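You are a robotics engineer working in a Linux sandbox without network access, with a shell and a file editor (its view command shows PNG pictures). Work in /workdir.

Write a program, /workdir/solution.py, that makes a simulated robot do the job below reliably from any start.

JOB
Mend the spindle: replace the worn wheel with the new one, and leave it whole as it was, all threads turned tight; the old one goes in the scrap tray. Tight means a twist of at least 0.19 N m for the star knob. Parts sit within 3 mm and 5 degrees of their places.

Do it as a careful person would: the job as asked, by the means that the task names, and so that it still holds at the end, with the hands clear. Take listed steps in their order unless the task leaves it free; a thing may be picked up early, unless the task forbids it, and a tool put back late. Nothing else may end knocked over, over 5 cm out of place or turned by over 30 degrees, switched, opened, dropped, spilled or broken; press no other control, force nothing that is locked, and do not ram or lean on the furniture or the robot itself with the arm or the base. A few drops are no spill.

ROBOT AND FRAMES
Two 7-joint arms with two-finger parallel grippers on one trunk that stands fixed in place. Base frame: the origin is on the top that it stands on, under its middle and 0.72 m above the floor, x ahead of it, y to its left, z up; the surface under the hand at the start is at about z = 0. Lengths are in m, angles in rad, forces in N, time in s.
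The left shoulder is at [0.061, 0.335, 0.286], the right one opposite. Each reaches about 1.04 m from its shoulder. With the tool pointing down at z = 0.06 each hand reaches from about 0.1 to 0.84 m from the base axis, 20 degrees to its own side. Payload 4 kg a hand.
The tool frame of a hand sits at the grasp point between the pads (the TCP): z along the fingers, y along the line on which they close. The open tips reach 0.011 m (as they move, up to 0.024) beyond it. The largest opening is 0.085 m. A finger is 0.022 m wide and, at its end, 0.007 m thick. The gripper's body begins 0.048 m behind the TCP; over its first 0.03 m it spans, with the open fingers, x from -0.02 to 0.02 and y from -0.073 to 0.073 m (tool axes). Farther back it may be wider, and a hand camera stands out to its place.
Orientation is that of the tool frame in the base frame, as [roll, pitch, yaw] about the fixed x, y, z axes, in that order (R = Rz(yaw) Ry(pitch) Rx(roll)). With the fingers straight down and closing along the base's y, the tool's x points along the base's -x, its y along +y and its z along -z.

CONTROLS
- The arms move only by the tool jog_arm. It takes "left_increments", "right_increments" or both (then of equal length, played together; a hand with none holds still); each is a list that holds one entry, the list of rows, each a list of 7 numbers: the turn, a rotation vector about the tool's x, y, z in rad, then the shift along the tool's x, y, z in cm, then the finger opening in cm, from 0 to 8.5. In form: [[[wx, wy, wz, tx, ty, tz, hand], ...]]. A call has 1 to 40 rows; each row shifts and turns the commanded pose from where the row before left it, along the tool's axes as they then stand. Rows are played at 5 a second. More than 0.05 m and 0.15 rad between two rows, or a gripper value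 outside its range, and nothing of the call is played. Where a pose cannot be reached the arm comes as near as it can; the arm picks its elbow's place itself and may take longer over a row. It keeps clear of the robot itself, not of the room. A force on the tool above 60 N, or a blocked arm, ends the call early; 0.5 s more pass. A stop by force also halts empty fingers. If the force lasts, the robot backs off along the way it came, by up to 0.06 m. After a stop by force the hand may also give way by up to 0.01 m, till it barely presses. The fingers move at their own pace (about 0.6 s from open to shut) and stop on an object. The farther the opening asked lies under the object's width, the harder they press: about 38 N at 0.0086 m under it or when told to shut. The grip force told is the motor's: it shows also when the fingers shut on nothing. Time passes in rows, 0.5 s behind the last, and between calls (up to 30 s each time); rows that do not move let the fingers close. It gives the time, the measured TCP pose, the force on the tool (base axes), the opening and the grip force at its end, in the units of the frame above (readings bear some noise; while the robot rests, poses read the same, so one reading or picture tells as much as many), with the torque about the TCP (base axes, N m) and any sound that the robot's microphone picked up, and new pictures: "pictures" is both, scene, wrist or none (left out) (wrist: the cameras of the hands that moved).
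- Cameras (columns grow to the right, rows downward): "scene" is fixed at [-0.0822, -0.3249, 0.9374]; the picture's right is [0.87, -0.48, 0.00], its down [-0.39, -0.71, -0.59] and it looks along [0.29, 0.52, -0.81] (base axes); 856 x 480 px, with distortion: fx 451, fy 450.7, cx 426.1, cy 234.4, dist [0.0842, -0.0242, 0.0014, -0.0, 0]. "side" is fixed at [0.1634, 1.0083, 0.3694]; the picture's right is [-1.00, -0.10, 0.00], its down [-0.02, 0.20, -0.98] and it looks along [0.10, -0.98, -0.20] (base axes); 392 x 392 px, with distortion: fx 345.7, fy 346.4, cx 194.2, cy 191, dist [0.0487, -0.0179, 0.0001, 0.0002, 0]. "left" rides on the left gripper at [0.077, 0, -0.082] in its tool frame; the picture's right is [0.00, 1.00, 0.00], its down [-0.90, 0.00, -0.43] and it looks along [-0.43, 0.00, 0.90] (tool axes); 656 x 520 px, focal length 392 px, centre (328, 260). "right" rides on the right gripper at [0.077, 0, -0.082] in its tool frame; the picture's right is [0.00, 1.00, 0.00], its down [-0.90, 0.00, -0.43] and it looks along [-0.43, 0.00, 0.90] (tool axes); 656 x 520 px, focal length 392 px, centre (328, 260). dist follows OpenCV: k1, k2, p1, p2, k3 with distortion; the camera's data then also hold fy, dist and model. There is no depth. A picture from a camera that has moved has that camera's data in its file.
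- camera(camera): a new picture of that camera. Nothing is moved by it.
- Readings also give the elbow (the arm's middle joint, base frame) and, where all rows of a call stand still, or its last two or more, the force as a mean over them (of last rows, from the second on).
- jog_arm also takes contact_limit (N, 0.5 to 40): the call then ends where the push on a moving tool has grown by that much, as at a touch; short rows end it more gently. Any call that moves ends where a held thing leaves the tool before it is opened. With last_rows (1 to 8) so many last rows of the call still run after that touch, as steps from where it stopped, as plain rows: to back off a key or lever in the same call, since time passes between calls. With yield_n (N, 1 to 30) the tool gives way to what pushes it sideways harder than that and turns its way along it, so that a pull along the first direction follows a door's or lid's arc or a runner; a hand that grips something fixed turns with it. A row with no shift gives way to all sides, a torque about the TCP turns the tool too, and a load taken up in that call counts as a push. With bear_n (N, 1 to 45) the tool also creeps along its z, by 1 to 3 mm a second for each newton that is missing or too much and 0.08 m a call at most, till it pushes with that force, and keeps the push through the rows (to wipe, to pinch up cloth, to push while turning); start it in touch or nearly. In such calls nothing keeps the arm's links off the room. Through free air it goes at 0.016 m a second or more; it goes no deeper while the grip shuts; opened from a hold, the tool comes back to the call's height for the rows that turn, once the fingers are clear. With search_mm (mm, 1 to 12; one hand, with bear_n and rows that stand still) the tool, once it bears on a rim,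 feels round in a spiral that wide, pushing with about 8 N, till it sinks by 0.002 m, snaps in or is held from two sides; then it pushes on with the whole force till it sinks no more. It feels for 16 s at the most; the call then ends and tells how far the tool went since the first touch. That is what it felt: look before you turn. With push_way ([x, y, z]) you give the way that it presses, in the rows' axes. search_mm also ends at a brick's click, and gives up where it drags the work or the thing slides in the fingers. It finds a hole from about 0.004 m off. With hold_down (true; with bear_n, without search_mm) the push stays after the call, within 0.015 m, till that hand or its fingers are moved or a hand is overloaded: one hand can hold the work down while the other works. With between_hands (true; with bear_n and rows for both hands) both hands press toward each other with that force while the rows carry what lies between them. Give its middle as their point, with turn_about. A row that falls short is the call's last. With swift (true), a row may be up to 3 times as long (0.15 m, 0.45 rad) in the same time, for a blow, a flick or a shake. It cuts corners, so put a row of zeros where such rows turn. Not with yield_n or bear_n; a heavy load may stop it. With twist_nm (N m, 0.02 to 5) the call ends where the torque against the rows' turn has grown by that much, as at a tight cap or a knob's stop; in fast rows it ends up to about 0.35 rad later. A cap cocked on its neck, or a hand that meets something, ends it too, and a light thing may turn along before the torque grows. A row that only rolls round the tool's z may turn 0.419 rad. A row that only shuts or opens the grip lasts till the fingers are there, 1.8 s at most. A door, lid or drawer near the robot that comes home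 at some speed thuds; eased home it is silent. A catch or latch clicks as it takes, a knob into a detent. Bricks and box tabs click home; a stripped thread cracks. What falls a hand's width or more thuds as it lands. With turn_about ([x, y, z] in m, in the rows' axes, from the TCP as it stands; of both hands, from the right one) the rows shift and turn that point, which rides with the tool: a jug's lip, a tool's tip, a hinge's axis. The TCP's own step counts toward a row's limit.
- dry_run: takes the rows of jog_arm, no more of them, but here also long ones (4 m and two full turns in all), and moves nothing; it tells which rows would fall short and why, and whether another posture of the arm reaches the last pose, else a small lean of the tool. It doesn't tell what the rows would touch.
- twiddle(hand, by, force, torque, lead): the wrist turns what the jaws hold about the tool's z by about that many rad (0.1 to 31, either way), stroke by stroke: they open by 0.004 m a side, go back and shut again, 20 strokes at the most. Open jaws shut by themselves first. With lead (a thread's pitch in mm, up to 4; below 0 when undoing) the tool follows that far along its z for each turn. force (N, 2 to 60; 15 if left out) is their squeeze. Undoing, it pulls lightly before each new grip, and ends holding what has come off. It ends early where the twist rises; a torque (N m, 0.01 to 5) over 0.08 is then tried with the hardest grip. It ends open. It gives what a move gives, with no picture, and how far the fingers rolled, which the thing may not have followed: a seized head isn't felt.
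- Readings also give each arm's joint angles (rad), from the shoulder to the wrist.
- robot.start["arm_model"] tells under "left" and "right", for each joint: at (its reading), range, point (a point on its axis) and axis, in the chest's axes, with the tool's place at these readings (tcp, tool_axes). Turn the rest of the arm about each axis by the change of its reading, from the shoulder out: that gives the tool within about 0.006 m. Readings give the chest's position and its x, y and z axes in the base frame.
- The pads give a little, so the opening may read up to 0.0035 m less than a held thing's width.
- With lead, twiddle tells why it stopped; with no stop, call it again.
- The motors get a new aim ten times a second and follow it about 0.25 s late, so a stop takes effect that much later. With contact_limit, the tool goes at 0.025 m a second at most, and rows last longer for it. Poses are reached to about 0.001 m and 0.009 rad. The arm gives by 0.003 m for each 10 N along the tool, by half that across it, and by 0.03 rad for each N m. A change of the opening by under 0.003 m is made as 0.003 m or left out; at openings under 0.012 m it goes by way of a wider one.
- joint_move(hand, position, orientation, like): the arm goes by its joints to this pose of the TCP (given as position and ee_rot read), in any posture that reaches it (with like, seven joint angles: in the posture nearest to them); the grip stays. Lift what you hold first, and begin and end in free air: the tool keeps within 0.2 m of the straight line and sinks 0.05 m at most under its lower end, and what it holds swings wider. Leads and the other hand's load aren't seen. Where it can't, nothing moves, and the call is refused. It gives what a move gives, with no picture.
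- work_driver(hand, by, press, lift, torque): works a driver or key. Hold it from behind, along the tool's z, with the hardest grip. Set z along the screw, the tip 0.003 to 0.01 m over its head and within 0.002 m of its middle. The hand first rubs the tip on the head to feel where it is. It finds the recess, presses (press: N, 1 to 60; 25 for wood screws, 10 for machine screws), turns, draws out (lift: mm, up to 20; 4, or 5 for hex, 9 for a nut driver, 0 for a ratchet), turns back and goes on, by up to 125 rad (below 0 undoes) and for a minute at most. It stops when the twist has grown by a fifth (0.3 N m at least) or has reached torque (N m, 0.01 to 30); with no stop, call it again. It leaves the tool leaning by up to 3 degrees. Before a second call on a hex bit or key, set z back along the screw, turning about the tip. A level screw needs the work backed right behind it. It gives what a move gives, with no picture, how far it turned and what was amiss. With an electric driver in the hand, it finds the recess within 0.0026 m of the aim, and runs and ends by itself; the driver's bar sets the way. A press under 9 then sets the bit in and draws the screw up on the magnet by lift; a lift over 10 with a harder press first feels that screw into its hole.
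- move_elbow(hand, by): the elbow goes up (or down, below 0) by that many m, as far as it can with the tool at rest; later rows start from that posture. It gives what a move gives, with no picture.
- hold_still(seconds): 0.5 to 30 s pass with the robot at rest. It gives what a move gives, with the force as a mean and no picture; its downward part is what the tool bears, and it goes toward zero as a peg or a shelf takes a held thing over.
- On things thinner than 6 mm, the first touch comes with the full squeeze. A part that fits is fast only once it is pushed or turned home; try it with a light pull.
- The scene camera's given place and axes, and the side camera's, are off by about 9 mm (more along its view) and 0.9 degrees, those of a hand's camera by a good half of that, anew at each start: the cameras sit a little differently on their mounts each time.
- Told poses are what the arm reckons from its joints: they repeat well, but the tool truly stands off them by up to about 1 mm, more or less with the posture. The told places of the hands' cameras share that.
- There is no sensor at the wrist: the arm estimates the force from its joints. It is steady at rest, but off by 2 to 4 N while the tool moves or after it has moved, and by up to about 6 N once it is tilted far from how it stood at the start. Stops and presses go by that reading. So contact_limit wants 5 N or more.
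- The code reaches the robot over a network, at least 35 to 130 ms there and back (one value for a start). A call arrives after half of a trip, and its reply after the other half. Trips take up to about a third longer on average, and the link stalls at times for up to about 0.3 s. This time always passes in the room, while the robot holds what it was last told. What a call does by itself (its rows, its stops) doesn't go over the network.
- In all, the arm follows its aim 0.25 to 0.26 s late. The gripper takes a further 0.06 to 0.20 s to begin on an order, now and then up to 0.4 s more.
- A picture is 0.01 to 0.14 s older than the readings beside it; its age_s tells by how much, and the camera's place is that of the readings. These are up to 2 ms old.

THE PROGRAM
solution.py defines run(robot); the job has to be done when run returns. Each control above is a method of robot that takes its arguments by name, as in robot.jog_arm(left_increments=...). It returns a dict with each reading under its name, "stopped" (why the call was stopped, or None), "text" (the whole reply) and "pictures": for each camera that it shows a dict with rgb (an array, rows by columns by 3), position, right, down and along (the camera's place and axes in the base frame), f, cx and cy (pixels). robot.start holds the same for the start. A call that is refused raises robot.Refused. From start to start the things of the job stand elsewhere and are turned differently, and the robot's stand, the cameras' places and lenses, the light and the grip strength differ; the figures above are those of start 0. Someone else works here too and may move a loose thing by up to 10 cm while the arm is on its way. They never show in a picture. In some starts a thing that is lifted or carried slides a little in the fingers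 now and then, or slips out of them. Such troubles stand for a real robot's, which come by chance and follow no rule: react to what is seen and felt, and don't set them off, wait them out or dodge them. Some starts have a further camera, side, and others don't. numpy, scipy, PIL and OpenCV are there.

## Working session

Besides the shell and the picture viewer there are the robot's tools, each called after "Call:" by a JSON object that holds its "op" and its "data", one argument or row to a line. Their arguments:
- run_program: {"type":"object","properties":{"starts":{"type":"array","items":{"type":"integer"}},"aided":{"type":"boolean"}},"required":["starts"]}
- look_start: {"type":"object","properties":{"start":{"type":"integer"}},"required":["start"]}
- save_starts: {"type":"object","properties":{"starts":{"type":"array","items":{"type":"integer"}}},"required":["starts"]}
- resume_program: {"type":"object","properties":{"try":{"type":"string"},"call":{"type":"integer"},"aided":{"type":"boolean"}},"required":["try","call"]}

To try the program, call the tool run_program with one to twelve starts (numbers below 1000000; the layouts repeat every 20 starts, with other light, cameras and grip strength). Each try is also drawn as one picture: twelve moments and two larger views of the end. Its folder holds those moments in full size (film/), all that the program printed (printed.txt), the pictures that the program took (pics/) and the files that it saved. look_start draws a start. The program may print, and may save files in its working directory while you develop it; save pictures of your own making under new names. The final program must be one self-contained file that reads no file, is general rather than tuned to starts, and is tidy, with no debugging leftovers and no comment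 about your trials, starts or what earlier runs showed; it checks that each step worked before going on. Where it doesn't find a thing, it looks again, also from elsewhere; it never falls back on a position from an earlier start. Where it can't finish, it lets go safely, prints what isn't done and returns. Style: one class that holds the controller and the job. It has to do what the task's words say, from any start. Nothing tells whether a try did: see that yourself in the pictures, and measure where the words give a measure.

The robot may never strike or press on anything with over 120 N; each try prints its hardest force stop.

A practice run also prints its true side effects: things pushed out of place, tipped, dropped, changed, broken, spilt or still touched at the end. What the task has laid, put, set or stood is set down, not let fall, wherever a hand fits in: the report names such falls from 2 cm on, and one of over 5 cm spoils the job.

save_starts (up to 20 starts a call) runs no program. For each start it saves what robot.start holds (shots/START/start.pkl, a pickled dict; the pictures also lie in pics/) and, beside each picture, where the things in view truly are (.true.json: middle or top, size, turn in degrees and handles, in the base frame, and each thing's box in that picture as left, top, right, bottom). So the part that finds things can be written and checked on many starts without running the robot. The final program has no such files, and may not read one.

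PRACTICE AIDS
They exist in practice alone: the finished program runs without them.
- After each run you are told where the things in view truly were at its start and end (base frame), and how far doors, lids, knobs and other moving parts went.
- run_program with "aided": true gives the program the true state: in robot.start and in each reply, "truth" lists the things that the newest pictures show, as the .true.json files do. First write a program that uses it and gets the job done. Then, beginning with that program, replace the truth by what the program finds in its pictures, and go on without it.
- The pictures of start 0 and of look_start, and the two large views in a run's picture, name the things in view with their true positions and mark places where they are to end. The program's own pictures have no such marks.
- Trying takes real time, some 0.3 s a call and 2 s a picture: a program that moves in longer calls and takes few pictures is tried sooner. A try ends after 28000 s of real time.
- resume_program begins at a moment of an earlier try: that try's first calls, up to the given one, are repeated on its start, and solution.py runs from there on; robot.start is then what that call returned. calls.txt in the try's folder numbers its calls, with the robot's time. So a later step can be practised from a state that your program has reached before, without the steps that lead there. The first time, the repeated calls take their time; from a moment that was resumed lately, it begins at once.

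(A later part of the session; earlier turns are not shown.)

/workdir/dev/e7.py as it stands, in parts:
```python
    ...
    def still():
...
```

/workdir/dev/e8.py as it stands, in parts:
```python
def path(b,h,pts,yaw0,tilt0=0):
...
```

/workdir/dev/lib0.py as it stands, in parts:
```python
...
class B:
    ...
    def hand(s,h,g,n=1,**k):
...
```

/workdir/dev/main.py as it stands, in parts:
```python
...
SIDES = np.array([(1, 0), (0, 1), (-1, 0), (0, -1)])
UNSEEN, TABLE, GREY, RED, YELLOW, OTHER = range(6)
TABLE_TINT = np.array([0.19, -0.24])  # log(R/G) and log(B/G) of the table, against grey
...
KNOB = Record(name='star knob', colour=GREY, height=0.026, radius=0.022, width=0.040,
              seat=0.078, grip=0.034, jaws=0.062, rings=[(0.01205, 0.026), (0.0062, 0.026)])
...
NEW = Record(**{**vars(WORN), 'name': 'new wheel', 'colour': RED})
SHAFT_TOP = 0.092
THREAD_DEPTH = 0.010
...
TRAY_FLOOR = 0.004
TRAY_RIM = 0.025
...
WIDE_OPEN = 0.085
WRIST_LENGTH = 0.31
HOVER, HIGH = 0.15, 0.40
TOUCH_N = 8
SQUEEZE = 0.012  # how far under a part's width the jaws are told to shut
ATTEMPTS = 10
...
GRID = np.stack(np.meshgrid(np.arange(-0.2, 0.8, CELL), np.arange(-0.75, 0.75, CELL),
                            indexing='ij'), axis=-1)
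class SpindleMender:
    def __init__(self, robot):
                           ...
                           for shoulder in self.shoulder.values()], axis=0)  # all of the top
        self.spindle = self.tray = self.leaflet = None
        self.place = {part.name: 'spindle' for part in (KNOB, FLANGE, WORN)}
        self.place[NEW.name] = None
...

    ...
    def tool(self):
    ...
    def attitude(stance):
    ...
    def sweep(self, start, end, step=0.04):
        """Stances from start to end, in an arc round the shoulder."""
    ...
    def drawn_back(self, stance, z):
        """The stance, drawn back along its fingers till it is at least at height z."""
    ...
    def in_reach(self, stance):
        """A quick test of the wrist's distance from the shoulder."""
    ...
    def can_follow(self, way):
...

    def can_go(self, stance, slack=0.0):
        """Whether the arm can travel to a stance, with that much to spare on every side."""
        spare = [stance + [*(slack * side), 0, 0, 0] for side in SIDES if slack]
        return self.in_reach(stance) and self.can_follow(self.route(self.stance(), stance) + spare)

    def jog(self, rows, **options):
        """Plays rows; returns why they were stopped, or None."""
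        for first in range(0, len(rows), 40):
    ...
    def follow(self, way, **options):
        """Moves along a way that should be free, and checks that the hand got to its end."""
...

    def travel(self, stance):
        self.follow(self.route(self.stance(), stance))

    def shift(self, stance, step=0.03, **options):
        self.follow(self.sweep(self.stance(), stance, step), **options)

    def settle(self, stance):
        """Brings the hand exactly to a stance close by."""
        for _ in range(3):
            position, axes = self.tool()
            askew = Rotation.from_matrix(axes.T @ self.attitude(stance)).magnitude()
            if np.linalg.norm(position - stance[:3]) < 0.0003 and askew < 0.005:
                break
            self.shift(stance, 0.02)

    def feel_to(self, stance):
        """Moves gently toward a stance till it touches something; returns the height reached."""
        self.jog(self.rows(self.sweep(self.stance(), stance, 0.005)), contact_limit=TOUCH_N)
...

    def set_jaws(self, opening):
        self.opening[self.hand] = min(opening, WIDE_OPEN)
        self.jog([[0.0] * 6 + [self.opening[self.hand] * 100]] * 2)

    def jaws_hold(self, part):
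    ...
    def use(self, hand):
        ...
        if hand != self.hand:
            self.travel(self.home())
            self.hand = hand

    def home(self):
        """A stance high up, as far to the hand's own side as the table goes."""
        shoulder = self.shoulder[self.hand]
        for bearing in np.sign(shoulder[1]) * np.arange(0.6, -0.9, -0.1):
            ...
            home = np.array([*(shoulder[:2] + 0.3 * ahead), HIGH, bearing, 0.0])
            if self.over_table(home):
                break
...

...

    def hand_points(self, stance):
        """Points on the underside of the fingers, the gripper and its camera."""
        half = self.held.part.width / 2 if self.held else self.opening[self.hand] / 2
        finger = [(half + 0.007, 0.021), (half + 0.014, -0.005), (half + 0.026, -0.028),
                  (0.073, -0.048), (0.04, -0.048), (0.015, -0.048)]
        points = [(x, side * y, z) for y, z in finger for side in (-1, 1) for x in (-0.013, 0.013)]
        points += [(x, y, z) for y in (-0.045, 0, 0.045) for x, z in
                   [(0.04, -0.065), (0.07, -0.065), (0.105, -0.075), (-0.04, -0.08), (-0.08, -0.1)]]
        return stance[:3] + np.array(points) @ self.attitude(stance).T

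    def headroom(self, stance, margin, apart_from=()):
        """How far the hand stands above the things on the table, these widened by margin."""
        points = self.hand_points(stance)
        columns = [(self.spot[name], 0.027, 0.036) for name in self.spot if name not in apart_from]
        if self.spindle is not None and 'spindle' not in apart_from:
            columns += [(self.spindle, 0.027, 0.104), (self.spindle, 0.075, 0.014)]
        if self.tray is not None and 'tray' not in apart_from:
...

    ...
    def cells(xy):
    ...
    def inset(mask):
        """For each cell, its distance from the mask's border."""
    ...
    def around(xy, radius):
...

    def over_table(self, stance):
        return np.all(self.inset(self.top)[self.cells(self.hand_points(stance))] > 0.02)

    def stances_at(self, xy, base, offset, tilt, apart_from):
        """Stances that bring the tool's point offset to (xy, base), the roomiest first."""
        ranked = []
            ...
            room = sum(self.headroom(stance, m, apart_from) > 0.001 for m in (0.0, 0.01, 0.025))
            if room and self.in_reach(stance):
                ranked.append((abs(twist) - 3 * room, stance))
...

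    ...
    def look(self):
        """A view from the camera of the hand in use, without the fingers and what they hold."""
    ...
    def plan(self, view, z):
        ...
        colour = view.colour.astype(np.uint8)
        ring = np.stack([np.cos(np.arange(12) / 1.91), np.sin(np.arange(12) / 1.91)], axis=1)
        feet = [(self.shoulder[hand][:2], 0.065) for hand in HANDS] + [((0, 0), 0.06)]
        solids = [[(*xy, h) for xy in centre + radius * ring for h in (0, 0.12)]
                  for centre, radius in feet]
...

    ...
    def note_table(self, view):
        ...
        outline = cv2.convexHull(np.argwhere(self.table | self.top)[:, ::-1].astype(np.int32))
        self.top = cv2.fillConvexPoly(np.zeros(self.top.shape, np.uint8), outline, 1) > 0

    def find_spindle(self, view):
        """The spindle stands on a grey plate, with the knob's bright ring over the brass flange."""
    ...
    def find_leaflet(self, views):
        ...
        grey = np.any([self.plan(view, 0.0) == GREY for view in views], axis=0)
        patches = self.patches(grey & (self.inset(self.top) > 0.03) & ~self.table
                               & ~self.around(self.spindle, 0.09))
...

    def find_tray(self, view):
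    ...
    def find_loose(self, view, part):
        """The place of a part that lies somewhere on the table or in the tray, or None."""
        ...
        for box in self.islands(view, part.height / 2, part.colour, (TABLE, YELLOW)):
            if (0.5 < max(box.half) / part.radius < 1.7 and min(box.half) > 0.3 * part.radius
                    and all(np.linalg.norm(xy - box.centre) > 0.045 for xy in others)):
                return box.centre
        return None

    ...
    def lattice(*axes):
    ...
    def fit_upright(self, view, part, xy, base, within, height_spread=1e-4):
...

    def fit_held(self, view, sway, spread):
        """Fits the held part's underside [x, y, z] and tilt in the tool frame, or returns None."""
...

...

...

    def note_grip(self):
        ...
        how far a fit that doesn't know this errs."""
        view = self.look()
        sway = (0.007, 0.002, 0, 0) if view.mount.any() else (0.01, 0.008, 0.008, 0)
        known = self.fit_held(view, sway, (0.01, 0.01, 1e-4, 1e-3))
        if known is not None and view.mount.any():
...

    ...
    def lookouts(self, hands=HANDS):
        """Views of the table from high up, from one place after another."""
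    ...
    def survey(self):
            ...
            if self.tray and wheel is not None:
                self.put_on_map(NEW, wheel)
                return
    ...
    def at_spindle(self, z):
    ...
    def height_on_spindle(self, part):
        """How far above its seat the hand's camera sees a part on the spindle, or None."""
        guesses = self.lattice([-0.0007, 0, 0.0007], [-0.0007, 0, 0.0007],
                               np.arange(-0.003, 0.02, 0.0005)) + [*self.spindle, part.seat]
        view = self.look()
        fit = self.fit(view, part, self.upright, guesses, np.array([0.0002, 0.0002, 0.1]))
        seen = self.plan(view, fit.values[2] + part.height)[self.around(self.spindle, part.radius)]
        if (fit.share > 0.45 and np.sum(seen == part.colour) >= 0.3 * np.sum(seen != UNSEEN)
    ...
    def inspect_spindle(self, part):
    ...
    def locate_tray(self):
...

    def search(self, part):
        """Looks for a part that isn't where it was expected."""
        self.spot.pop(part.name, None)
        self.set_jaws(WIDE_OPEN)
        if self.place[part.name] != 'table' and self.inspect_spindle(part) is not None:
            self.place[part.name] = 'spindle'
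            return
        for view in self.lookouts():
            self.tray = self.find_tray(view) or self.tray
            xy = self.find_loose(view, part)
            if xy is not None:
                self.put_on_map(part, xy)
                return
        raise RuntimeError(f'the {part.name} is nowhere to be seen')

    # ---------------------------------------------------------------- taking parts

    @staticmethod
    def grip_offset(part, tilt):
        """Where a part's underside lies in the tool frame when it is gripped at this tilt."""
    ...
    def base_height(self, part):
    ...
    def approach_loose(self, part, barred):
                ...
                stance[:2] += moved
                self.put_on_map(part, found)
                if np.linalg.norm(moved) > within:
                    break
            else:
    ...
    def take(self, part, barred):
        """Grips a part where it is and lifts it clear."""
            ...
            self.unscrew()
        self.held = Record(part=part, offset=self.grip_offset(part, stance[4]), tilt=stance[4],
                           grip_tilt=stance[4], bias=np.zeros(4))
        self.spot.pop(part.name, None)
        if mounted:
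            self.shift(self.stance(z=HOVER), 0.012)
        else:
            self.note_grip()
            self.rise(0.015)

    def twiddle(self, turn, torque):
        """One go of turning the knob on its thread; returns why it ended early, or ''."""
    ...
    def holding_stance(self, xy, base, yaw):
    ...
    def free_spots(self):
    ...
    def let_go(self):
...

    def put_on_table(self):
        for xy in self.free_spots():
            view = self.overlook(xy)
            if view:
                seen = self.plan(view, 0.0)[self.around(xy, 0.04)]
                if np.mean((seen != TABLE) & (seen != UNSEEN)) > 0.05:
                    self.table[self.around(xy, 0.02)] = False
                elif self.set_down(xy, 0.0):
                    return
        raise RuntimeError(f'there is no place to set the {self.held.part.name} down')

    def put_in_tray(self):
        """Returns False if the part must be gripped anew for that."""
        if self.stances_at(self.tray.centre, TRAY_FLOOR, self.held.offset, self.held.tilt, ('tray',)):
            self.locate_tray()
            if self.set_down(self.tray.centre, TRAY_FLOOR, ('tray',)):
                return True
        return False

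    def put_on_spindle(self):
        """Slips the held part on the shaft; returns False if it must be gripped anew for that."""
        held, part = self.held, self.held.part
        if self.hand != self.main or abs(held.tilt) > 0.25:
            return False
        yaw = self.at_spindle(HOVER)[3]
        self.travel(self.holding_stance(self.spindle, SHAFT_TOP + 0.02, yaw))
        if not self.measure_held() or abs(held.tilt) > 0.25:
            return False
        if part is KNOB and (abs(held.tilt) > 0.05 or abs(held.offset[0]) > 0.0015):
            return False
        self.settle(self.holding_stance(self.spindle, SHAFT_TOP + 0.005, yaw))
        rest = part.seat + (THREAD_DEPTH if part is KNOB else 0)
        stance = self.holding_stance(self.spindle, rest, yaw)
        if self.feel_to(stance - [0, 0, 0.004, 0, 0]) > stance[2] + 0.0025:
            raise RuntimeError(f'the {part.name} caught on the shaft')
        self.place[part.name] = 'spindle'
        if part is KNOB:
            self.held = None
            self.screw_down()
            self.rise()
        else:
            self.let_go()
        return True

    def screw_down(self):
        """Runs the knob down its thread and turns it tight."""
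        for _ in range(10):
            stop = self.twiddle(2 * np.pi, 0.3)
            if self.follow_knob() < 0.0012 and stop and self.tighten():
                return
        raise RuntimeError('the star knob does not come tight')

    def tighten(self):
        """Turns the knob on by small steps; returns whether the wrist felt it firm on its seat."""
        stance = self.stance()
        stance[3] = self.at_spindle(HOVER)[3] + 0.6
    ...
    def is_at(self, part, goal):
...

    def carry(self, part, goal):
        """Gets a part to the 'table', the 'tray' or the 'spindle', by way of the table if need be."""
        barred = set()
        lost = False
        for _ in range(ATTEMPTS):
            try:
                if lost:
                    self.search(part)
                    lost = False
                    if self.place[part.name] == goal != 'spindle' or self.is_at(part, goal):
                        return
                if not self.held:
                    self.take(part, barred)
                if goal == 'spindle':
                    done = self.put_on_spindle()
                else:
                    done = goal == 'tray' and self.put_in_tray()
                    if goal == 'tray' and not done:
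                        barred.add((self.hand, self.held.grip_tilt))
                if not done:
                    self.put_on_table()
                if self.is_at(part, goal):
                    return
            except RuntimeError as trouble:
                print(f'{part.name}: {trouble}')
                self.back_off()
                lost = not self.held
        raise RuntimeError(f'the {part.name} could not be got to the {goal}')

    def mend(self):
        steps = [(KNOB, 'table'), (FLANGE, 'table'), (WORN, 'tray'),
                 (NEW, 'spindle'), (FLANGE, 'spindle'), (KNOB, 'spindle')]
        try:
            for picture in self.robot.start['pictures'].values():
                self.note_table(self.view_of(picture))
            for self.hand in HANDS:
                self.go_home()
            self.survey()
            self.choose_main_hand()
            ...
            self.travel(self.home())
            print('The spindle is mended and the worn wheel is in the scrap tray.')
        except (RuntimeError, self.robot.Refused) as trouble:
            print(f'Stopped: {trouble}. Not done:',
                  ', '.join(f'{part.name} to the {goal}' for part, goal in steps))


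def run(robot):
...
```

```bash
cd /workdir; cat dev/tail.py; cat dev/off.py; cat dev/ana.py; cat dev/view.py
```

```text
# ======================= dev harness =======================
import builtins, time, traceback, pickle
np.set_printoptions(precision=4, suppress=True, linewidth=200)
LOG = open('log.txt', 'w')
def log(*a): builtins.print(*a, file=LOG, flush=True)
def print(*a, **k):
    builtins.print(*a, **k); log('PRINT', *a)
class Spy:
    def __init__(s, robot):
        s._r = robot; s.start = robot.start; s.Refused = robot.Refused; s.n = 0; s.truth = {}; s.t = 0; s.m = None
        s._note(robot.start)
    def _note(s, r):
        s.t = r.get('time_s', s.t)
        for x in r.get('truth') or []:
            if 'centre' in x:
                new = (np.array(x['centre']), x['tilt'], x['yaw']); old = s.truth.get(x['name'])
                held = s.m and s.m.held and s.m.held.part.name == x['name']
                if old and not held and (np.linalg.norm(old[0] - new[0]) > 0.004 or abs(old[1] - new[1]) > 4):
                    log('   !!MOVED', x['name'], old, '->', new)
                s.truth[x['name']] = new
    def __getattr__(s, name):
        f = getattr(s._r, name)
        def call(**k):
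            s.n += 1
            try: r = f(**k)
            except s.Refused as e:
                log(f'  #{s.n} {name} REFUSED', str(e)[:200]); raise
            s._note(r)
            if name == 'dry_run':
                if 'every row' not in r['text']: log(f'  #{s.n} dry:', r['text'][11:130].replace('\n', ' '))
            elif name != 'camera':
                h = k.get('hand') or ('left' if 'left_increments' in k else 'right')
                extra = [x for x in r['text'].split('\n') if not x.startswith(('left_', 'right_', 'time_s', 'chest')) and 'joints allow' not in x]
                ih = ''
                if s.m.held and s.m.held.part.name in s.truth:
                    c, tl, _ = s.truth[s.m.held.part.name]
                    R = Rotation.from_euler('xyz', r[h + '_ee_rot']).as_matrix()
                    ih = f" inhand={(R.T @ (c - r[h + '_position']) * 1000).round(1)} tilt={tl}"
                log(f"  #{s.n} t={s.t:.0f} {name[:4]} {h[0]} p={np.array(r[h + '_position'])} w={r[h + '_grip_width']} F={r[h + '_contact_force']} Tz={r[h + '_torque'][2]} q={np.round(r[h + '_joint angles'], 1)}{ih}", extra or '')
            return r
        return call
def brief(v):
    if isinstance(v, Record):
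        if hasattr(v, 'colour') and hasattr(v, 'name'): return v.name
        if hasattr(v, 'shade'): return 'view'
        if hasattr(v, 'share'): return f'fit {v.values} share {v.share:.2f}'
        return str({k: brief(x) for k, x in vars(v).items()})
    if callable(v) or hasattr(v, '__next__') or (isinstance(v, np.ndarray) and v.size > 12): return '.'
    return str(v)
def traced(name):
    f = getattr(SpindleMender, name)
    def g(self, *a, **k):
        if name in ENTER: log(f'>{name}', *map(brief, a))
        out = f(self, *a, **k)
        if name not in ENTER or out is not None: log(f'<{name}', *([brief(x) for x in a if brief(x) not in ('.', 'view')][:1]), '=', brief(out))
        if name == 'calibrate': log('CAL', self.hand, self.mount[self.hand], 'spindle', self.spindle, 'true', self.robot.truth.get('star knob'))
        if name == 'survey': log('SURVEY', self.spindle, brief(self.tray), self.spot, brief(self.leaflet), '\n  TRUE', self.robot.truth)
        if name in ('measure_held', 'note_grip'):
            h = self.held; p, R = self.tool(); tr = self.robot.truth.get(h.part.name)
            log('HELD', h.part.name, (h.offset * 1000).round(1), round(h.tilt, 3), 'bias', (h.bias * 1000).round(1), 'true', tr and ((R.T @ (tr[0] - [0, 0, h.part.height / 2] - p) * 1000).round(1), tr[1]))
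        return out
    setattr(SpindleMender, name, g)
ENTER = ['go_home', 'survey', 'calibrate', 'carry', 'take', 'set_down', 'put_on_spindle', 'put_in_tray', 'note_grip', 'search', 'tighten', 'back_off']
for _n in ENTER + ['fit', 'measure_held', 'height_on_spindle', 'plan_grip', 'is_at', 'find_loose']: traced(_n)
def run(robot):
    spy = Spy(robot); m = SpindleMender(spy); spy.m = m
    try:
        m.mend()
    except Exception:
        log(traceback.format_exc()); builtins.print('CRASH', traceback.format_exc()[-400:])
    log('END t', spy.t, 'calls', spy.n, spy.truth)
import sys,pickle,json,glob,time; sys.path.insert(0,'/workdir/dev')
from main import *
np.set_printoptions(precision=4,suppress=True,linewidth=200)
class Fake:
    Refused=KeyError
    def __init__(s,k): s.start=pickle.load(open(f'/workdir/shots/{k%20}/start.pkl','rb'))
def mk(k=0): return SpindleMender(Fake(k))
def load(f):
    d=pickle.load(open(f,'rb')); return d['pic'],{x['name']:np.array(x['centre']) for x in d['truth'] if 'centre' in x},d['read']
def loadpng(f):
    p=json.load(open(f[:-4]+'.json')); p['rgb']=cv2.imread(f)[:,:,::-1].copy(); return p
PAL=np.array([[0,0,0],[60,110,150],[160,160,160],[0,0,255],[0,230,230],[255,0,255]],np.uint8)cat: dev/ana.py: No such file or directory
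cat: dev/view.py: No such file or directory
```

```bash
cd /workdir; cat ana.py; cat view.py; cat pk.py; cat slips.py; ls runs/015_start2 runs/014_start0; grep -n "HELD\|PRINT" runs/014_start0/log.txt | cut -c1-220
```

```text
import sys,re,glob,numpy as np
# usage: ana.py RUN [h]  -> slides, prints, held errors
for d in sorted(glob.glob(f'runs/{sys.argv[1]}_start*'),key=lambda d:int(d.split('start')[1])):
    prev=None; out=[]; part=''; errs=[]
    for l in open(d+'/log.txt'):
        if l.startswith('>take'): prev=None; part=l.split()[1]
        m=re.search(r'#(\d+) t=(\d+) .*p=\[([^\]]*)\] w=([\d.]+).*inhand=\[([^\]]*)\] tilt=(\d+)',l)
        if m:
            v=np.array(m[5].split(),float); t=int(m[6])
            if prev is not None and (np.linalg.norm(v-prev[0])>1.9 or abs(t-prev[1])>2): out.append(f"  #{m[1]} {part} z={m[3].split()[2]} w={m[4]} {prev[0]}/{prev[1]} -> {v}/{t}")
            prev=(v,t)
        if l.startswith('PRINT') and 'mended' not in l: out.append('  '+l[6:110].strip())
        if l.startswith('CAL'):
            n=[float(x) for x in re.findall(r'-?\d+\.\d*',l)]; out.append(f'  CAL {l.split()[1]} err {((np.array(n[6:8])-n[8:10])*1000).round(1)}')
        if l.startswith('HELD') and len(sys.argv)>2: out.append('  '+re.sub(r' +',' ',l.replace('array','').strip())[5:150])
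    print(d[5:]); print('\n'.join(out[:int(sys.argv[2]) if len(sys.argv)>2 else 14]))
import cv2,numpy as np,sys
# usage: view.py cols scale file[:x0,y0,x1,y1] ...
cols=int(sys.argv[1]); sc=float(sys.argv[2]); ims=[]
for a in sys.argv[3:]:
    f,_,c=a.partition(':'); im=cv2.imread(f)
    if c:
        x0,y0,x1,y1=map(int,c.split(',')); im=im[y0:y1,x0:x1]
    im=cv2.resize(im,None,fx=sc,fy=sc,interpolation=cv2.INTER_CUBIC if sc>1 else cv2.INTER_AREA)
    im=(255*(im/255.)**0.65).astype(np.uint8)
    cv2.putText(im,f.split('/')[-1][:-4],(3,14),0,0.45,(0,255,255),1)
    ims.append(im)
H=max(i.shape[0] for i in ims);W=max(i.shape[1] for i in ims)
ims=[cv2.copyMakeBorder(i,0,H-i.shape[0],0,W-i.shape[1],cv2.BORDER_CONSTANT) for i in ims]
while len(ims)%cols: ims.append(np.zeros_like(ims[0]))
cv2.imwrite('v.png',np.vstack([np.hstack(ims[k:k+cols]) for k in range(0,len(ims),cols)]))
import cv2,numpy as np,sys,pickle
# usage: pk.py cols scale file.pkl[:x0,y0,x1,y1] ...
cols=int(sys.argv[1]); sc=float(sys.argv[2]); ims=[]
for a in sys.argv[3:]:
    f,_,c=a.partition(':'); im=pickle.load(open(f,'rb'))['pic']['rgb'][:,:,::-1]
    if c:
        x0,y0,x1,y1=map(int,c.split(',')); im=im[y0:y1,x0:x1]
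    im=cv2.resize(np.ascontiguousarray(im),None,fx=sc,fy=sc,interpolation=cv2.INTER_CUBIC if sc>1 else cv2.INTER_AREA)
    im=(255*(im/255.)**0.65).astype(np.uint8)
    cv2.putText(im,'/'.join(f.split('/')[-2:])[:-4],(3,14),0,0.45,(0,255,255),1)
    ims.append(im)
H=max(i.shape[0] for i in ims);W=max(i.shape[1] for i in ims)
ims=[cv2.copyMakeBorder(i,0,H-i.shape[0],0,W-i.shape[1],cv2.BORDER_CONSTANT) for i in ims]
while len(ims)%cols: ims.append(np.zeros_like(ims[0]))
cv2.imwrite('v.png',np.vstack([np.hstack(ims[k:k+cols]) for k in range(0,len(ims),cols)]))
import sys,re,numpy as np,ast
for d in sys.argv[1:]:
    print('##',d); prev=None
    for line in open(d+'/log.txt'):
        m=re.match(r"t=(\S+) p=\[(.*?)\] w=(\S+) wheel=(\(.*?\)) inhand=\[(.*?)\](.*)",line)
        if not m: continue
        t=float(m[1]);p=np.array(m[2].split(),float);w=float(m[3]);wh=ast.literal_eval(m[4]);ih=np.array(m[5].split(),float);rest=m[6].strip()
        held=0.05<w<0.056
        if 'changed by as much' in rest and 'sound' not in rest: rest=''
        ev=''
        if prev:
            if held and prev[0] and (np.abs(ih-prev[1]).max()>0.0015 or abs(wh[1]-prev[2][1])>1): ev='SLIDE'
            if not held and not prev[0] and (np.abs(np.array(wh[0])-prev[2][0]).max()>0.002): ev='MOVED'
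            if prev[0] and w<0.05: ev='LOST'
        if ev or rest: print(ev,t,p,w,wh,ih,'| before',prev and prev[3],prev and prev[2],rest[:200])
        prev=(held,ih,wh,p)
runs/014_start0:
calls.txt
film
film.png
log.txt
pics
printed.txt
solution.py

runs/015_start2:
calls.txt
film
film.png
pics
printed.txt
solution.py
100:HELD star knob [ 0.8  0.4 34.2] 0.0 bias [0. 0. 0. 0.] true (array([-0.1, -0.5, 34.6]), 0)
125:HELD clamping flange [-2.   0.6 32. ] 0.033 bias [0. 0. 0. 0.] true (array([ 0.5, -0. , 30.1]), 1)
149:HELD worn wheel [-2.3  0.5 31. ] 0.015 bias [0. 0. 0. 0.] true (array([-1.3,  0.2, 30.1]), 1)
187:HELD worn wheel [-0.  0. 30.] 0.0 bias [  0.4  -1.3  -3.6 -10.9] true (array([-3.3,  0.2, 30.9]), 0)
195:HELD worn wheel [ 0.1 -0.6 29.6] -0.001 bias [  0.4  -1.3  -3.6 -10.9] true (array([-3.5, -0. , 31.3]), 0)
220:HELD new wheel [ 0.1  0.8 30.1] 0.0 bias [-0.3  0.   0.3 -1.6] true (array([ 0.3,  0.3, 30. ]), 0)
226:HELD new wheel [ 0.2  0.5 29.4] -0.001 bias [-0.3  0.   0.3 -1.6] true (array([ 1. , -0.1, 29.7]), 0)
252:HELD clamping flange [-0.1  1.  29.5] 0.0 bias [  0.8   0.1  -0.7 -11. ] true (array([-0.4, -0.4, 29. ]), 0)
258:HELD clamping flange [-4.   1.  32.3] 0.063 bias [  0.8   0.1  -0.7 -11. ] true (array([ 0.2,  0.2, 29.6]), 0)
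263:PRINT clamping flange: the clamping flange caught on the shaft
270:HELD clamping flange [-4.3  0.7 31.1] 0.179 bias [  0.8   0.1  -0.7 -11. ] true (array([-0.9, -0.2, 28.9]), 6)
275:PRINT clamping flange: the clamping flange caught on the shaft
282:HELD clamping flange [-4.4  0.7 31. ] 0.182 bias [  0.8   0.1  -0.7 -11. ] true (array([-1.8,  0.1, 28.8]), 1)
287:PRINT clamping flange: the clamping flange caught on the shaft
294:HELD clamping flange [-4.3  0.5 31.4] 0.185 bias [  0.8   0.1  -0.7 -11. ] true (array([-1.8, -0.4, 28.7]), 1)
322:HELD star knob [-0.3  0.4 34. ] 0.0 bias [ 0.7  0.  -0.6 -3.8] true (array([-0.8, -0. , 33.8]), 0)
328:HELD star knob [-1.1  0.9 34.5] 0.005 bias [ 0.7  0.  -0.6 -3.8] true (array([-0.1, -0.3, 33.7]), 1)
384:PRINT The spindle is mended and the worn wheel is in the scrap tray.
```

```bash
cd /workdir; python3 view.py 3 0.8 runs/014_start0/pics/{227,231,240,248,256}_right.png; ls runs/014_start0/pics | head -100 | tr '\n' ' '
```

```text
000_left.json 000_left.png 000_right.json 000_right.png 000_scene.json 000_scene.png 000_side.json 000_side.png 010_right.json 010_right.png 013_right.json 013_right.png 017_right.json 017_right.png 020_right.json 020_right.png 024_right.json 024_right.png 028_right.json 028_right.png 031_right.json 031_right.png 035_right.json 035_right.png 038_right.json 038_right.png 042_right.json 042_right.png 045_right.json 045_right.png 048_right.json 048_right.png 058_right.json 058_right.png 064_right.json 064_right.png 070_right.json 070_right.png 076_right.json 076_right.png 082_right.json 082_right.png 088_right.json 088_right.png 094_right.json 094_right.png 104_right.json 104_right.png 107_right.json 107_right.png 113_right.json 113_right.png 116_right.json 116_right.png 126_right.json 126_right.png 129_right.json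 129_right.png 136_right.json 136_right.png 138_right.json 138_right.png 145_right.json 145_right.png 148_right.json 148_right.png 158_left.json 158_left.png 160_left.json 160_left.png 163_left.json 163_left.png 166_left.json 166_left.png 168_left.json 168_left.png 176_left.json 176_left.png 181_left.json 181_left.png 184_left.json 184_left.png 190_left.json 190_left.png 195_right.json 195_right.png 197_right.json 197_right.png 203_right.json 203_right.png 207_right.json 207_right.png 217_right.json 217_right.png 220_right.json 220_right.png 222_right.json 222_right.png 227_right.json 227_right.png 
```

View /workdir/v.png

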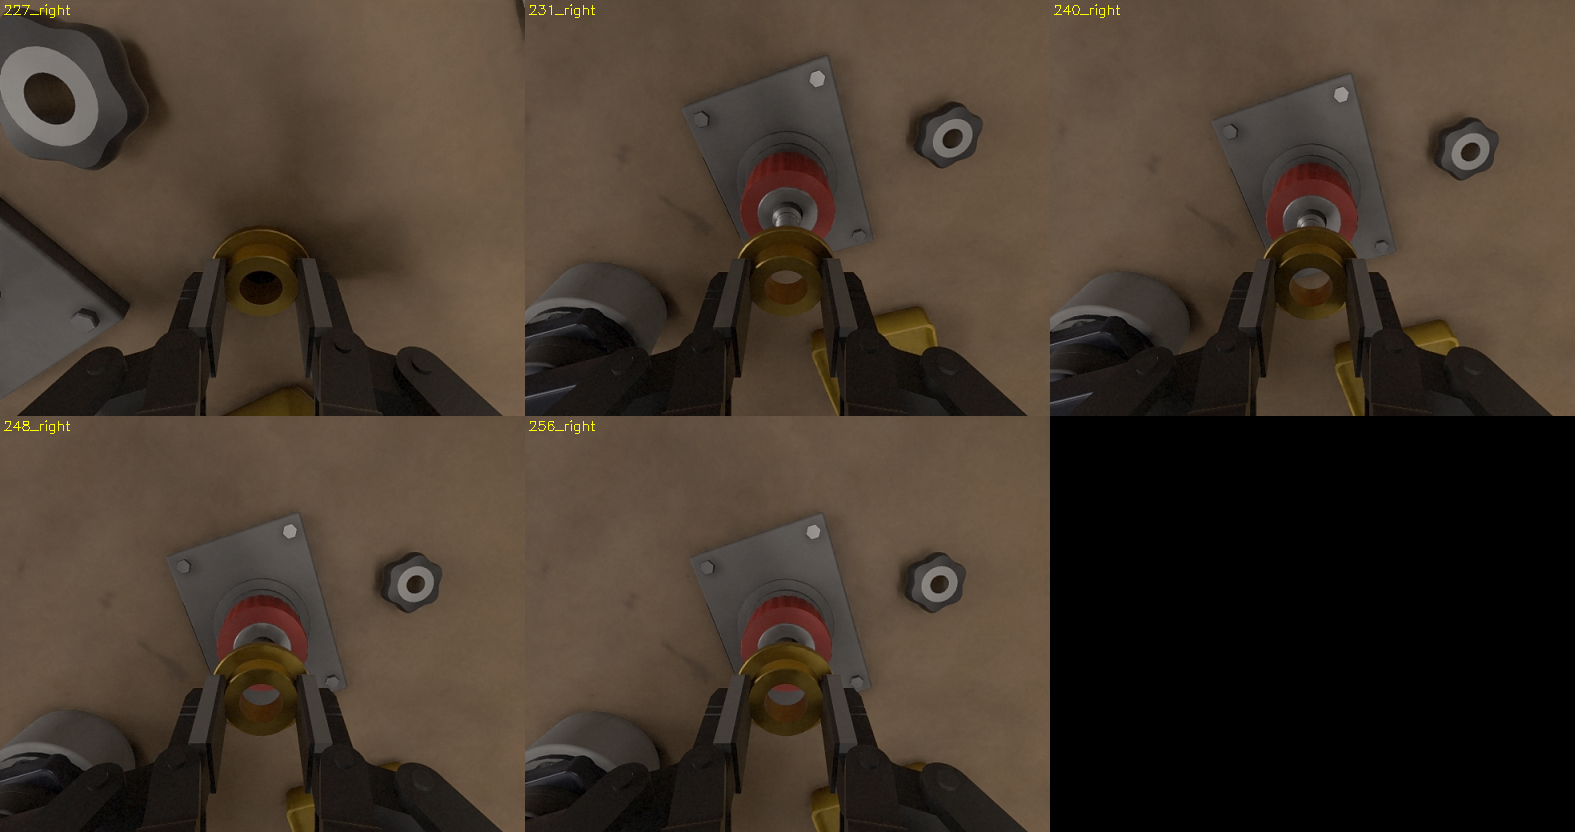

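```bash
cd /workdir; python3 view.py 3 3.2 runs/014_start0/pics/{227,231,240}_right.png:248,270,408,410; cat runs/014_start0/pics/231_right.json; sed -n 245,262p runs/014_start0/log.txt | cut -c1-260
```

```text
{"position": [0.2178, 0.1427, 0.2222], "right": [0.9502, -0.3116, -0.0], "down": [-0.2807, -0.8563, 0.4335], "along": [-0.135, -0.4119, -0.9011], "f": 392.3, "cx": 328.0, "cy": 260.0, "age_s": 0.024}  #200 t=440 jog_ r p=[ 0.3018 -0.0195  0.0439] w=0.0499 F=[0.1, -1.0, 2.5] Tz=0.14 q=[ 0.7  0.6 -0.2  2.   0.3  0.5 -0.2] 
  #201 t=441 jog_ r p=[ 0.3016 -0.0188  0.0295] w=0.0499 F=[-0.1, 0.0, 2.9] Tz=0.14 q=[ 0.8  0.7 -0.2  2.   0.3  0.5 -0.2] 
  #202 t=441 jog_ r p=[ 0.3015 -0.0188  0.0296] w=0.0499 F=[0.1, 0.2, 2.9] Tz=0.15 q=[ 0.8  0.7 -0.2  2.   0.3  0.5 -0.2] 
  #203 t=443 jog_ r p=[ 0.3015 -0.0189  0.0295] w=0.0288 F=[0.1, 0.2, 2.9] Tz=0.15 q=[ 0.8  0.7 -0.2  2.   0.3  0.5 -0.2] 
>note_grip
<fit clamping flange = fit [-0.0001  0.001   0.0295 -0.    ] share 0.51
<fit clamping flange = fit [ 0.0007  0.001   0.0289 -0.011 ] share 0.61
HELD clamping flange [-0.1  1.  29.5] 0.0 bias [  0.8   0.1  -0.7 -11. ] true (array([-0.4, -0.4, 29. ]), 0)
  #206 t=446 jog_ r p=[ 0.3017 -0.0188  0.1508] w=0.0288 F=[1.3, 0.7, 1.4] Tz=0.02 q=[ 0.7  0.4 -0.3  1.9  0.2  0.8 -0.1] inhand=[-0.6 -0.5 22.8] tilt=0 
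>put_on_spindle
  #207 t=447 jog_ r p=[0.1928 0.07   0.1411] w=0.0288 F=[-1.1, -0.3, 2.1] Tz=0.09 q=[ 1.   0.5 -0.4  1.8  0.3  0.9 -0.2] inhand=[ 0.2  0.2 23.1] tilt=0 
<fit clamping flange = fit [-0.004   0.001   0.0323  0.0521] share 0.66
<measure_held = True
HELD clamping flange [-4.   1.  32.3] 0.063 bias [  0.8   0.1  -0.7 -11. ] true (array([ 0.2,  0.2, 29.6]), 0)
  #209 t=448 jog_ r p=[0.1941 0.0715 0.129 ] w=0.0288 F=[0.1, 0.0, 1.3] Tz=0.09 q=[ 1.   0.5 -0.4  1.9  0.3  0.7 -0.2] inhand=[-0.1 -0.5 23. ] tilt=4 
  #210 t=449 jog_ r p=[0.1929 0.0721 0.1298] w=0.0288 F=[0.1, 0.3, 1.3] Tz=0.12 q=[ 1.   0.5 -0.4  1.9  0.3  0.7 -0.2] inhand=[-0.6 -0.2 22.8] tilt=4 
  #211 t=450 jog_ r p=[0.1939 0.0717 0.1297] w=0.0288 F=[0.2, 0.7, 1.0] Tz=0.08 q=[ 1.   0.5 -0.4  1.9  0.3  0.7 -0.3] inhand=[-0.2 -0.3 22.7] tilt=4 
  #212 t=451 jog_ r p=[0.1936 0.0724 0.1172] w=0.0288 F=[-0.1, 0.7, -0.2] Tz=-0.04 q=[ 1.   0.5 -0.4  1.9  0.3  0.7 -0.3] inhand=[-0.9  0.2 23.2] tilt=5 ["stopped in row 5 (right hand): the force on the tool changed by as much as was asked; the commanded pose 
```

View /workdir/v.png

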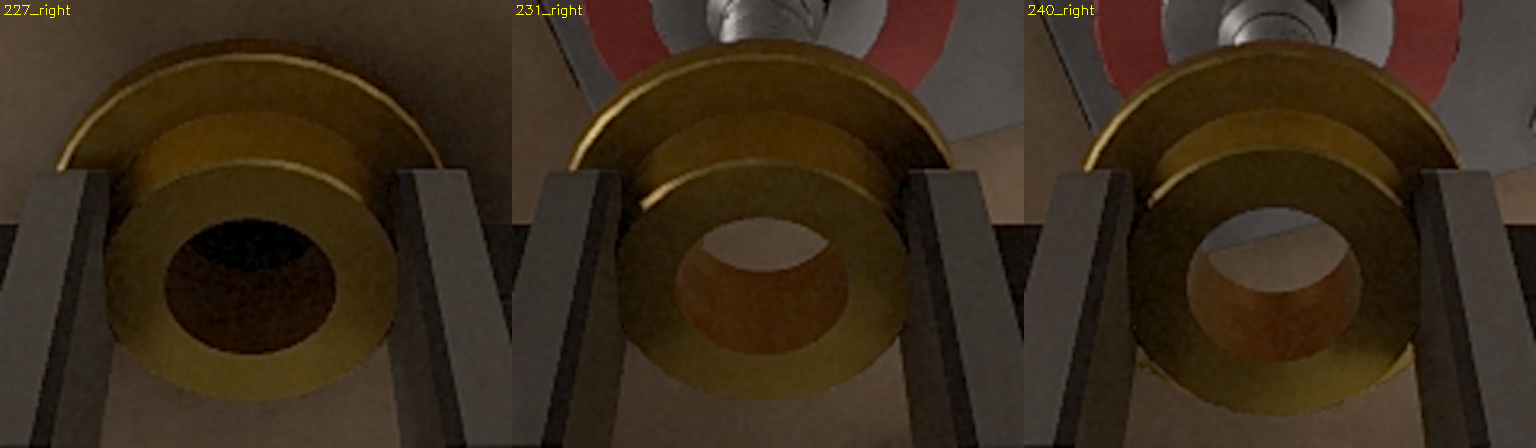

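```bash
cd /workdir/dev && cp main.py main_014.py && python3 - <<'EOF'
import re
s=open('main.py').read()
def rep(a,b,cnt=1):
    global s
    assert s.count(a)>=1,(a[:60])
    assert cnt!=1 or s.count(a)==1,('multi',a[:60])
    s=s.replace(a,b)
def method(name,new):
    """replace a whole method (with decorator if any)"""
    global s
    m=re.search(r'(    @staticmethod\n)?    def '+name+r'\(.*?(?=\n    def |\n    @staticmethod|\n    # ---|\n\ndef run)',s,re.S)
    assert m,name
    s=s[:m.start()]+new.strip('\n')+'\n'+s[m.end():] if new else s[:m.start()]+s[m.end()+1:]

rep("HOVER, HIGH = 0.15, 0.40\n","LOW, HOVER, HIGH = 0.08, 0.15, 0.40  # heights for carrying, for moving about and for looking\n")
method('route','''
    def route(self, start, end, level):
        """Stances that rise from start to a level, cross above all that stands in the way and
        sink to end."""
        first, last = self.drawn_back(start, level), self.drawn_back(end, level)
        across = np.array([first] + self.sweep(first, last, 0.02 if level < HOVER else 0.04))
        if level < HOVER:
            across[1:-1, 2] = level
        heights = across[:, 2] + [max(0.0, 0.015 - self.headroom(s, 0.02)) for s in across]
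        across[:, 2] = np.minimum(np.maximum.accumulate(heights),
                                  np.maximum.accumulate(heights[::-1])[::-1])
        corners = [start, *across, end]
        return [stance for a, b in zip(corners, corners[1:]) if not np.allclose(a, b)
                for stance in self.sweep(a, b, 0.3 * level)]
''')
method('can_go','''
    def can_go(self, stance, slack=0.0):
        """Whether the arm can travel to a stance, with that much to spare on every side."""
        spare = [stance + [*(slack * side), 0, 0, 0] for side in SIDES if slack]
        return (self.in_reach(stance) and self.over_table(stance)
                and self.can_follow(self.route(self.stance(), stance, HOVER) + spare))
''')
method('travel','''
    def travel(self, stance):
        """Goes to a stance; with a part in the fingers, as low as the arm can."""
        way = self.route(self.stance(), stance, LOW) if self.held else None
        if not way or not self.can_follow(way):
            way = self.route(self.stance(), stance, HOVER)
        self.follow(way)
''')
method('settle','''
    def settle(self, stance):
        """Brings the hand exactly to a stance close by; the arm overshoots very short steps."""
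        for _ in range(4):
            position, axes = self.tool()
            askew = Rotation.from_matrix(axes.T @ self.attitude(stance)).magnitude()
            miss = position - stance[:3]
            if np.linalg.norm(miss) < 0.0003 and askew < 0.005:
                break
            self.shift(stance + [*(0.5 * miss * (np.linalg.norm(miss) < 0.0015)), 0, 0], 0.02)
''')
method('rise','''
    def rise(self, z=HOVER, step=0.03):
        """Draws the hand back from the work, slanting if the robot itself is in the way."""
        start = self.stance()
        ways = [self.sweep(start, self.drawn_back(start, z) + [*aside, 0, 0, 0], step)
                for aside in [(0, 0), *(0.3 * (z - start[2]) * SIDES)]]
        if start[2] < z:
            self.follow(next((way for way in ways if self.can_follow(way)), ways[0]))
''')
method('hand_points','''
    def hand_points(self, stance):
        """Points on the underside of the fingers, the gripper, its camera and its load."""
        half = self.held.part.width / 2 if self.held else self.opening[self.hand] / 2
        finger = [(half + 0.007, 0.021), (half + 0.014, -0.005), (half + 0.026, -0.028),
                  (0.073, -0.048), (0.04, -0.048), (0.015, -0.048)]
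        body = [(0.04, -0.065), (0.07, -0.065), (0.105, -0.075), (-0.04, -0.08), (-0.08, -0.1)]
        points = [(x, side * y, z) for y, z in finger for side in (-1, 1) for x in (-0.013, 0.013)]
        points += [(x, y, z) for y in (-0.045, 0, 0.045) for x, z in body]
        if self.held:
            rim = np.c_[self.held.part.radius * CIRCLE, np.full(len(CIRCLE), 0.002)]
            points += list(self.held.offset + rim @ self.attitude([0, 0, 0, 0, self.held.tilt]))
        return stance[:3] + np.array(points) @ self.attitude(stance).T
''')
rep("UNSEEN, TABLE, GREY","CIRCLE = np.array([(np.cos(a), np.sin(a)) for a in np.arange(12) * np.pi / 6])\nUNSEEN, TABLE, GREY")
rep("""        ring = np.stack([np.cos(np.arange(12) / 1.91), np.sin(np.arange(12) / 1.91)], axis=1)
""","")
rep("centre + radius * ring for h","centre + radius * CIRCLE for h")
rep("""            columns += [(self.spindle, 0.027, 0.104), (self.spindle, 0.075, 0.014)]""",
"""            top = SHAFT_TOP if self.held else KNOB.seat + KNOB.height
            columns += [(self.spindle, 0.027, top), (self.spindle, 0.075, 0.014)]""")
rep("""            if room and self.in_reach(stance):""","""            if room and self.in_reach(stance) and self.over_table(stance):""")
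method('over_table','''
    def over_table(self, stance):
        """Whether the whole hand is over the top, and so clear of any wall behind it."""
        return np.all(self.inland[self.cells(self.hand_points(stance))] > 0.02)
''')
rep("""        self.spindle = self.tray = self.leaflet = None
""","""        self.inland = self.inset(self.top)
        self.spindle = self.tray = self.leaflet = None
""")
rep("""outline, 1) > 0
""","""outline, 1) > 0
        self.inland = self.inset(self.top)
""")
rep("(self.inset(self.top) > 0.03)","(self.inland > 0.03)")
rep("""            if (0.5 < max(box.half) / part.radius < 1.7 and min(box.half) > 0.3 * part.radius
""","""            if (0.5 < max(box.half) / part.radius < 1.7 and min(box.half) > 0.3 * part.radius
                    and self.inland[self.cells(box.centre)] > 0.04
""")
method('fit_held','')
method('note_grip','''
    def fit_height(self, view, part, xy, lowest, highest):
        """Fits how high an upright part is on the plumb line through xy."""
        guesses = self.lattice([-0.0007, 0, 0.0007], [-0.0007, 0, 0.0007],
                               np.arange(lowest, highest, 0.0005)) + [*xy, 0]
        return self.fit(view, part, self.upright, guesses, np.array([0.0002, 0.0002, 0.1]))

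    def held_base(self):
        """The middle of the held part's underside."""
        position, axes = self.tool()
        return position + axes @ self.held.offset

    def note_grip(self, base):
        """Learns how the part sits in the fingers while it still stands at a known height."""
        fit = self.fit_upright(self.look(), self.held.part, self.held_base()[:2], base, 0.003)
        position, axes = self.tool()
        if fit.share > 0.4:
            self.held.offset = axes.T @ (fit.values - position)
''')
method('measure_held','''
    def note_slide(self):
        """Checks that the part is still held, and sees how far it has slid down in the fingers."""
        if not self.jaws_hold(self.held.part):
            raise RuntimeError(f'the {self.held.part.name} has left the fingers')
        *xy, base = self.held_base()
        fit = self.fit_height(self.look(), self.held.part, xy, base - 0.012, base + 0.002)
        if fit.share > 0.4:
            self.held.offset[2] += base - fit.values[2]
''')
rep("""        guesses = self.lattice([-0.0007, 0, 0.0007], [-0.0007, 0, 0.0007],
                               np.arange(-0.003, 0.02, 0.0005)) + [*self.spindle, part.seat]
        view = self.look()
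        fit = self.fit(view, part, self.upright, guesses, np.array([0.0002, 0.0002, 0.1]))
""","""        view = self.look()
        fit = self.fit_height(view, part, self.spindle, part.seat - 0.003, part.seat + 0.02)
""")
method('search','''
    def search(self, part):
        """Looks for a part that isn't where it was expected; returns whether it was found."""
        self.spot.pop(part.name, None)
        self.set_jaws(WIDE_OPEN)
        self.reading = self.robot.hold_still(seconds=2)
        if self.place[part.name] != 'table' and self.inspect_spindle(part) is not None:
            self.place[part.name] = 'spindle'
            return True
        for view in self.lookouts():
            self.tray = self.find_tray(view) or self.tray
            xy = self.find_loose(view, part)
            if xy is not None:
                self.put_on_map(part, xy)
                return True
        return False
''')
rep("""        self.held = Record(part=part, offset=self.grip_offset(part, stance[4]), tilt=stance[4],
                           grip_tilt=stance[4], bias=np.zeros(4))
        self.spot.pop(part.name, None)
        if mounted:
            self.shift(self.stance(z=HOVER), 0.012)
        else:
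            self.note_grip()
            self.rise(0.015)
""","""        self.held = Record(part=part, offset=self.grip_offset(part, stance[4]), tilt=stance[4])
        self.spot.pop(part.name, None)
        if mounted:
            self.lift_off_shaft()
            return
        if self.hand == self.main:
            self.note_grip(self.base_height(part))
        self.rise(LOW, 0.015)

    def lift_off_shaft(self):
        self.shift(self.stance(z=SHAFT_TOP + 0.015 + self.held.part.grip), 0.012)
""")
method('set_down','''
    def bring_over(self, xy, base, place):
        """Carries the held part to just over a place; returns False if the hand can't get there."""
        stances = self.stances_at(xy, base, self.held.offset, self.held.tilt, (place,))[:6]
        stance = next((s for s in stances if self.can_go(s, 0.005)), None)
        if stance is not None:
            self.travel(np.r_[stance[:2], LOW, stance[3:]])
        return stance is not None

    def set_down(self, xy, base):
        """Lowers the held part till it stands; returns False if something is in the way."""
        stance = self.holding_stance(xy, base, self.stance()[3])
        if self.feel_to(stance - [0, 0, 0.008, 0, 0]) > stance[2] + 0.011:
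            self.rise(LOW, 0.015)
            return False
        if not self.jaws_hold(self.held.part):
            raise RuntimeError(f'the {self.held.part.name} has left the fingers')
        self.put_on_map(self.held.part, xy)
        self.let_go()
        return True
''')
method('put_on_table','''
    def put_on_table(self):
        for xy in self.free_spots():
            if self.bring_over(xy, 0.0, 'table'):
                if self.set_down(xy, 0.0):
                    return
                self.table[self.around(xy, 0.03)] = False
        raise RuntimeError(f'there is no place to set the {self.held.part.name} down')

    def tray_in_place(self):
        """Whether what shows of the tray past the held part agrees with the map."""
        plan = self.plan(self.look(), TRAY_RIM)
        seen = (plan != UNSEEN) & self.around(self.tray.centre, 0.11)
        return seen.any() and np.mean(self.within_tray(GRID[seen], 0.0) != (plan[seen] == YELLOW)) < 0.1
''')
method('put_in_tray','''
    def put_in_tray(self):
        """Returns False if the part must be gripped anew for that."""
        if not self.bring_over(self.tray.centre, TRAY_FLOOR, 'tray'):
            return False
        if not self.tray_in_place():
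            self.locate_tray()
            if not self.bring_over(self.tray.centre, TRAY_FLOOR, 'tray'):
                return False
        return self.set_down(self.tray.centre, TRAY_FLOOR)
''')
method('put_on_map','''
    def within_tray(self, xy, margin):
        return np.all(abs((xy - self.tray.centre) @ self.tray.axes.T) < self.tray.half - margin, -1)

    def put_on_map(self, part, xy):
        self.spot[part.name] = np.array(xy[:2])
        self.place[part.name] = 'tray' if self.within_tray(xy[:2], 0.015) else 'table'
''')
method('put_on_spindle','''
    def put_on_spindle(self):
        """Slips the held part on the shaft; returns False if it must be gripped anew for that."""
        part = self.held.part
        if self.hand != self.main or self.held.tilt:
            return False
        yaw = self.at_spindle(HOVER)[3]
        self.travel(self.holding_stance(self.spindle, SHAFT_TOP + 0.015, yaw))
        self.note_slide()
        self.settle(self.holding_stance(self.spindle, SHAFT_TOP + 0.005, yaw))
        if not self.slip_on(part.seat + (THREAD_DEPTH if part is KNOB else 0)):
            self.lift_off_shaft()
            return False
        self.place[part.name] = 'spindle'
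        if part is KNOB:
            self.held = None
            self.screw_down()
            self.rise()
        else:
            self.let_go()
        return True

    def slip_on(self, rest):
        """Lowers the held part to its rest on the shaft, feeling about where it catches."""
        for _ in range(3):
            self.feel_to(self.stance() + [0, 0, rest - 0.004 - self.held_base()[2], 0, 0])
            if not self.jaws_hold(self.held.part):
                raise RuntimeError(f'the {self.held.part.name} has left the fingers')
            if self.held_base()[2] < rest + 0.0025:
                return True
            self.jog([self.still()] * 5, bear_n=TOUCH_N, search_mm=3)
            self.note_slide()
            if self.held_base()[2] < rest + 0.0025:
                return True
        return False
''')
rep("""        self.jog([[0.0] * 6 + [self.opening[self.hand] * 100]] * 2)
""","""        self.jog([self.still()] * 2)
""")
rep("""    def set_jaws(self, opening):""","""    def still(self):
        return [0.0] * 6 + [self.opening[self.hand] * 100]

    def set_jaws(self, opening):""")
rep("""        self.put_on_map(part, found)
        return self.place[part.name] == goal
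""","""        if goal == 'tray':
            self.locate_tray()
        self.put_on_map(part, found)
        return self.place[part.name] == goal
""")
rep("""            self.rise(0.015)

    def carry""","""            self.rise(step=0.015)

    def carry""")
method('carry','''
    def carry(self, part, goal):
        """Gets a part to the 'table', the 'tray' or the 'spindle', by way of the table if need be."""
        barred = set()
        lost = False
        for _ in range(ATTEMPTS):
            try:
                if lost and not self.search(part):
                    raise LookupError(f'the {part.name} is nowhere to be seen')
                if lost and self.place[part.name] == goal == 'table':
                    return
                if not self.held:
                    self.take(part, barred)
                if goal == 'spindle':
                    done = self.put_on_spindle()
                else:
                    done = goal == 'tray' and self.put_in_tray()
                    if goal == 'tray' and not done:
                        barred.add((self.hand, self.held.tilt))
                if not done:
                    self.put_on_table()
                if self.is_at(part, goal):
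                    return
                lost = False
            except RuntimeError as trouble:
                print(f'{part.name}: {trouble}')
                self.back_off()
                lost = not self.held
        raise RuntimeError(f'the {part.name} could not be got to the {goal}')

    def stand_clear(self):
        """Sets down what is still held and parks the hand."""
        with suppress(RuntimeError, self.robot.Refused):
            self.back_off()
            if self.held:
                self.put_on_table()
            self.travel(self.home())
''')
rep("""            self.travel(self.home())
            print('The spindle is mended and the worn wheel is in the scrap tray.')
        except (RuntimeError, self.robot.Refused) as trouble:
            print(f'Stopped: {trouble}. Not done:',
                  ', '.join(f'{part.name} to the {goal}' for part, goal in steps))
""","""            print('The spindle is mended and the worn wheel is in the scrap tray.')
        except (RuntimeError, LookupError, self.robot.Refused) as trouble:
            print(f'Stopped: {trouble}. Not done:',
                  ', '.join(f'{part.name} to the {goal}' for part, goal in steps))
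        self.stand_clear()
""")
open('main.py','w').write(s)
t=open('tail.py').read()
t=t.replace("if name in ('measure_held', 'note_grip'):","if name in ('note_slide', 'note_grip'):").replace("'bias', (h.bias * 1000).round(1), ","")
t=t.replace("'measure_held', 'height_on","'note_slide', 'tray_in_place', 'height_on")
open('tail.py','w').write(t)
EOF
python3 -c "
import sys; sys.path.insert(0,'.')
from off import *
m=mk(0); m.held=Record(part=NEW,offset=m.grip_offset(NEW,0.6),tilt=0.6)
st=np.array([0.3,0,0,1.0,0.6]); st[:3]-=m.attitude(st)@m.held.offset; print(m.hand_points(st)[-12:])
"; awk 'length>100{print FILENAME": "FNR}' main.py
```

```text
[[ 0.3146  0.0227  0.002 ]
 [ 0.3013  0.027   0.002 ]
 [ 0.2876  0.024   0.002 ]
 [ 0.2773  0.0146  0.002 ]
 [ 0.273   0.0013  0.002 ]
 [ 0.276  -0.0124  0.002 ]
 [ 0.2854 -0.0227  0.002 ]
 [ 0.2987 -0.027   0.002 ]
 [ 0.3124 -0.024   0.002 ]
 [ 0.3227 -0.0146  0.002 ]
 [ 0.327  -0.0013  0.002 ]
 [ 0.324   0.0124  0.002 ]]
main.py: 331
main.py: 434
main.py: 466
main.py: 560
main.py: 612
main.py: 885
main.py: 982
main.py: 987
```

```bash
cd /workdir/dev && cat main.py tail.py > ../solution.py
```

```text
(no output)
```

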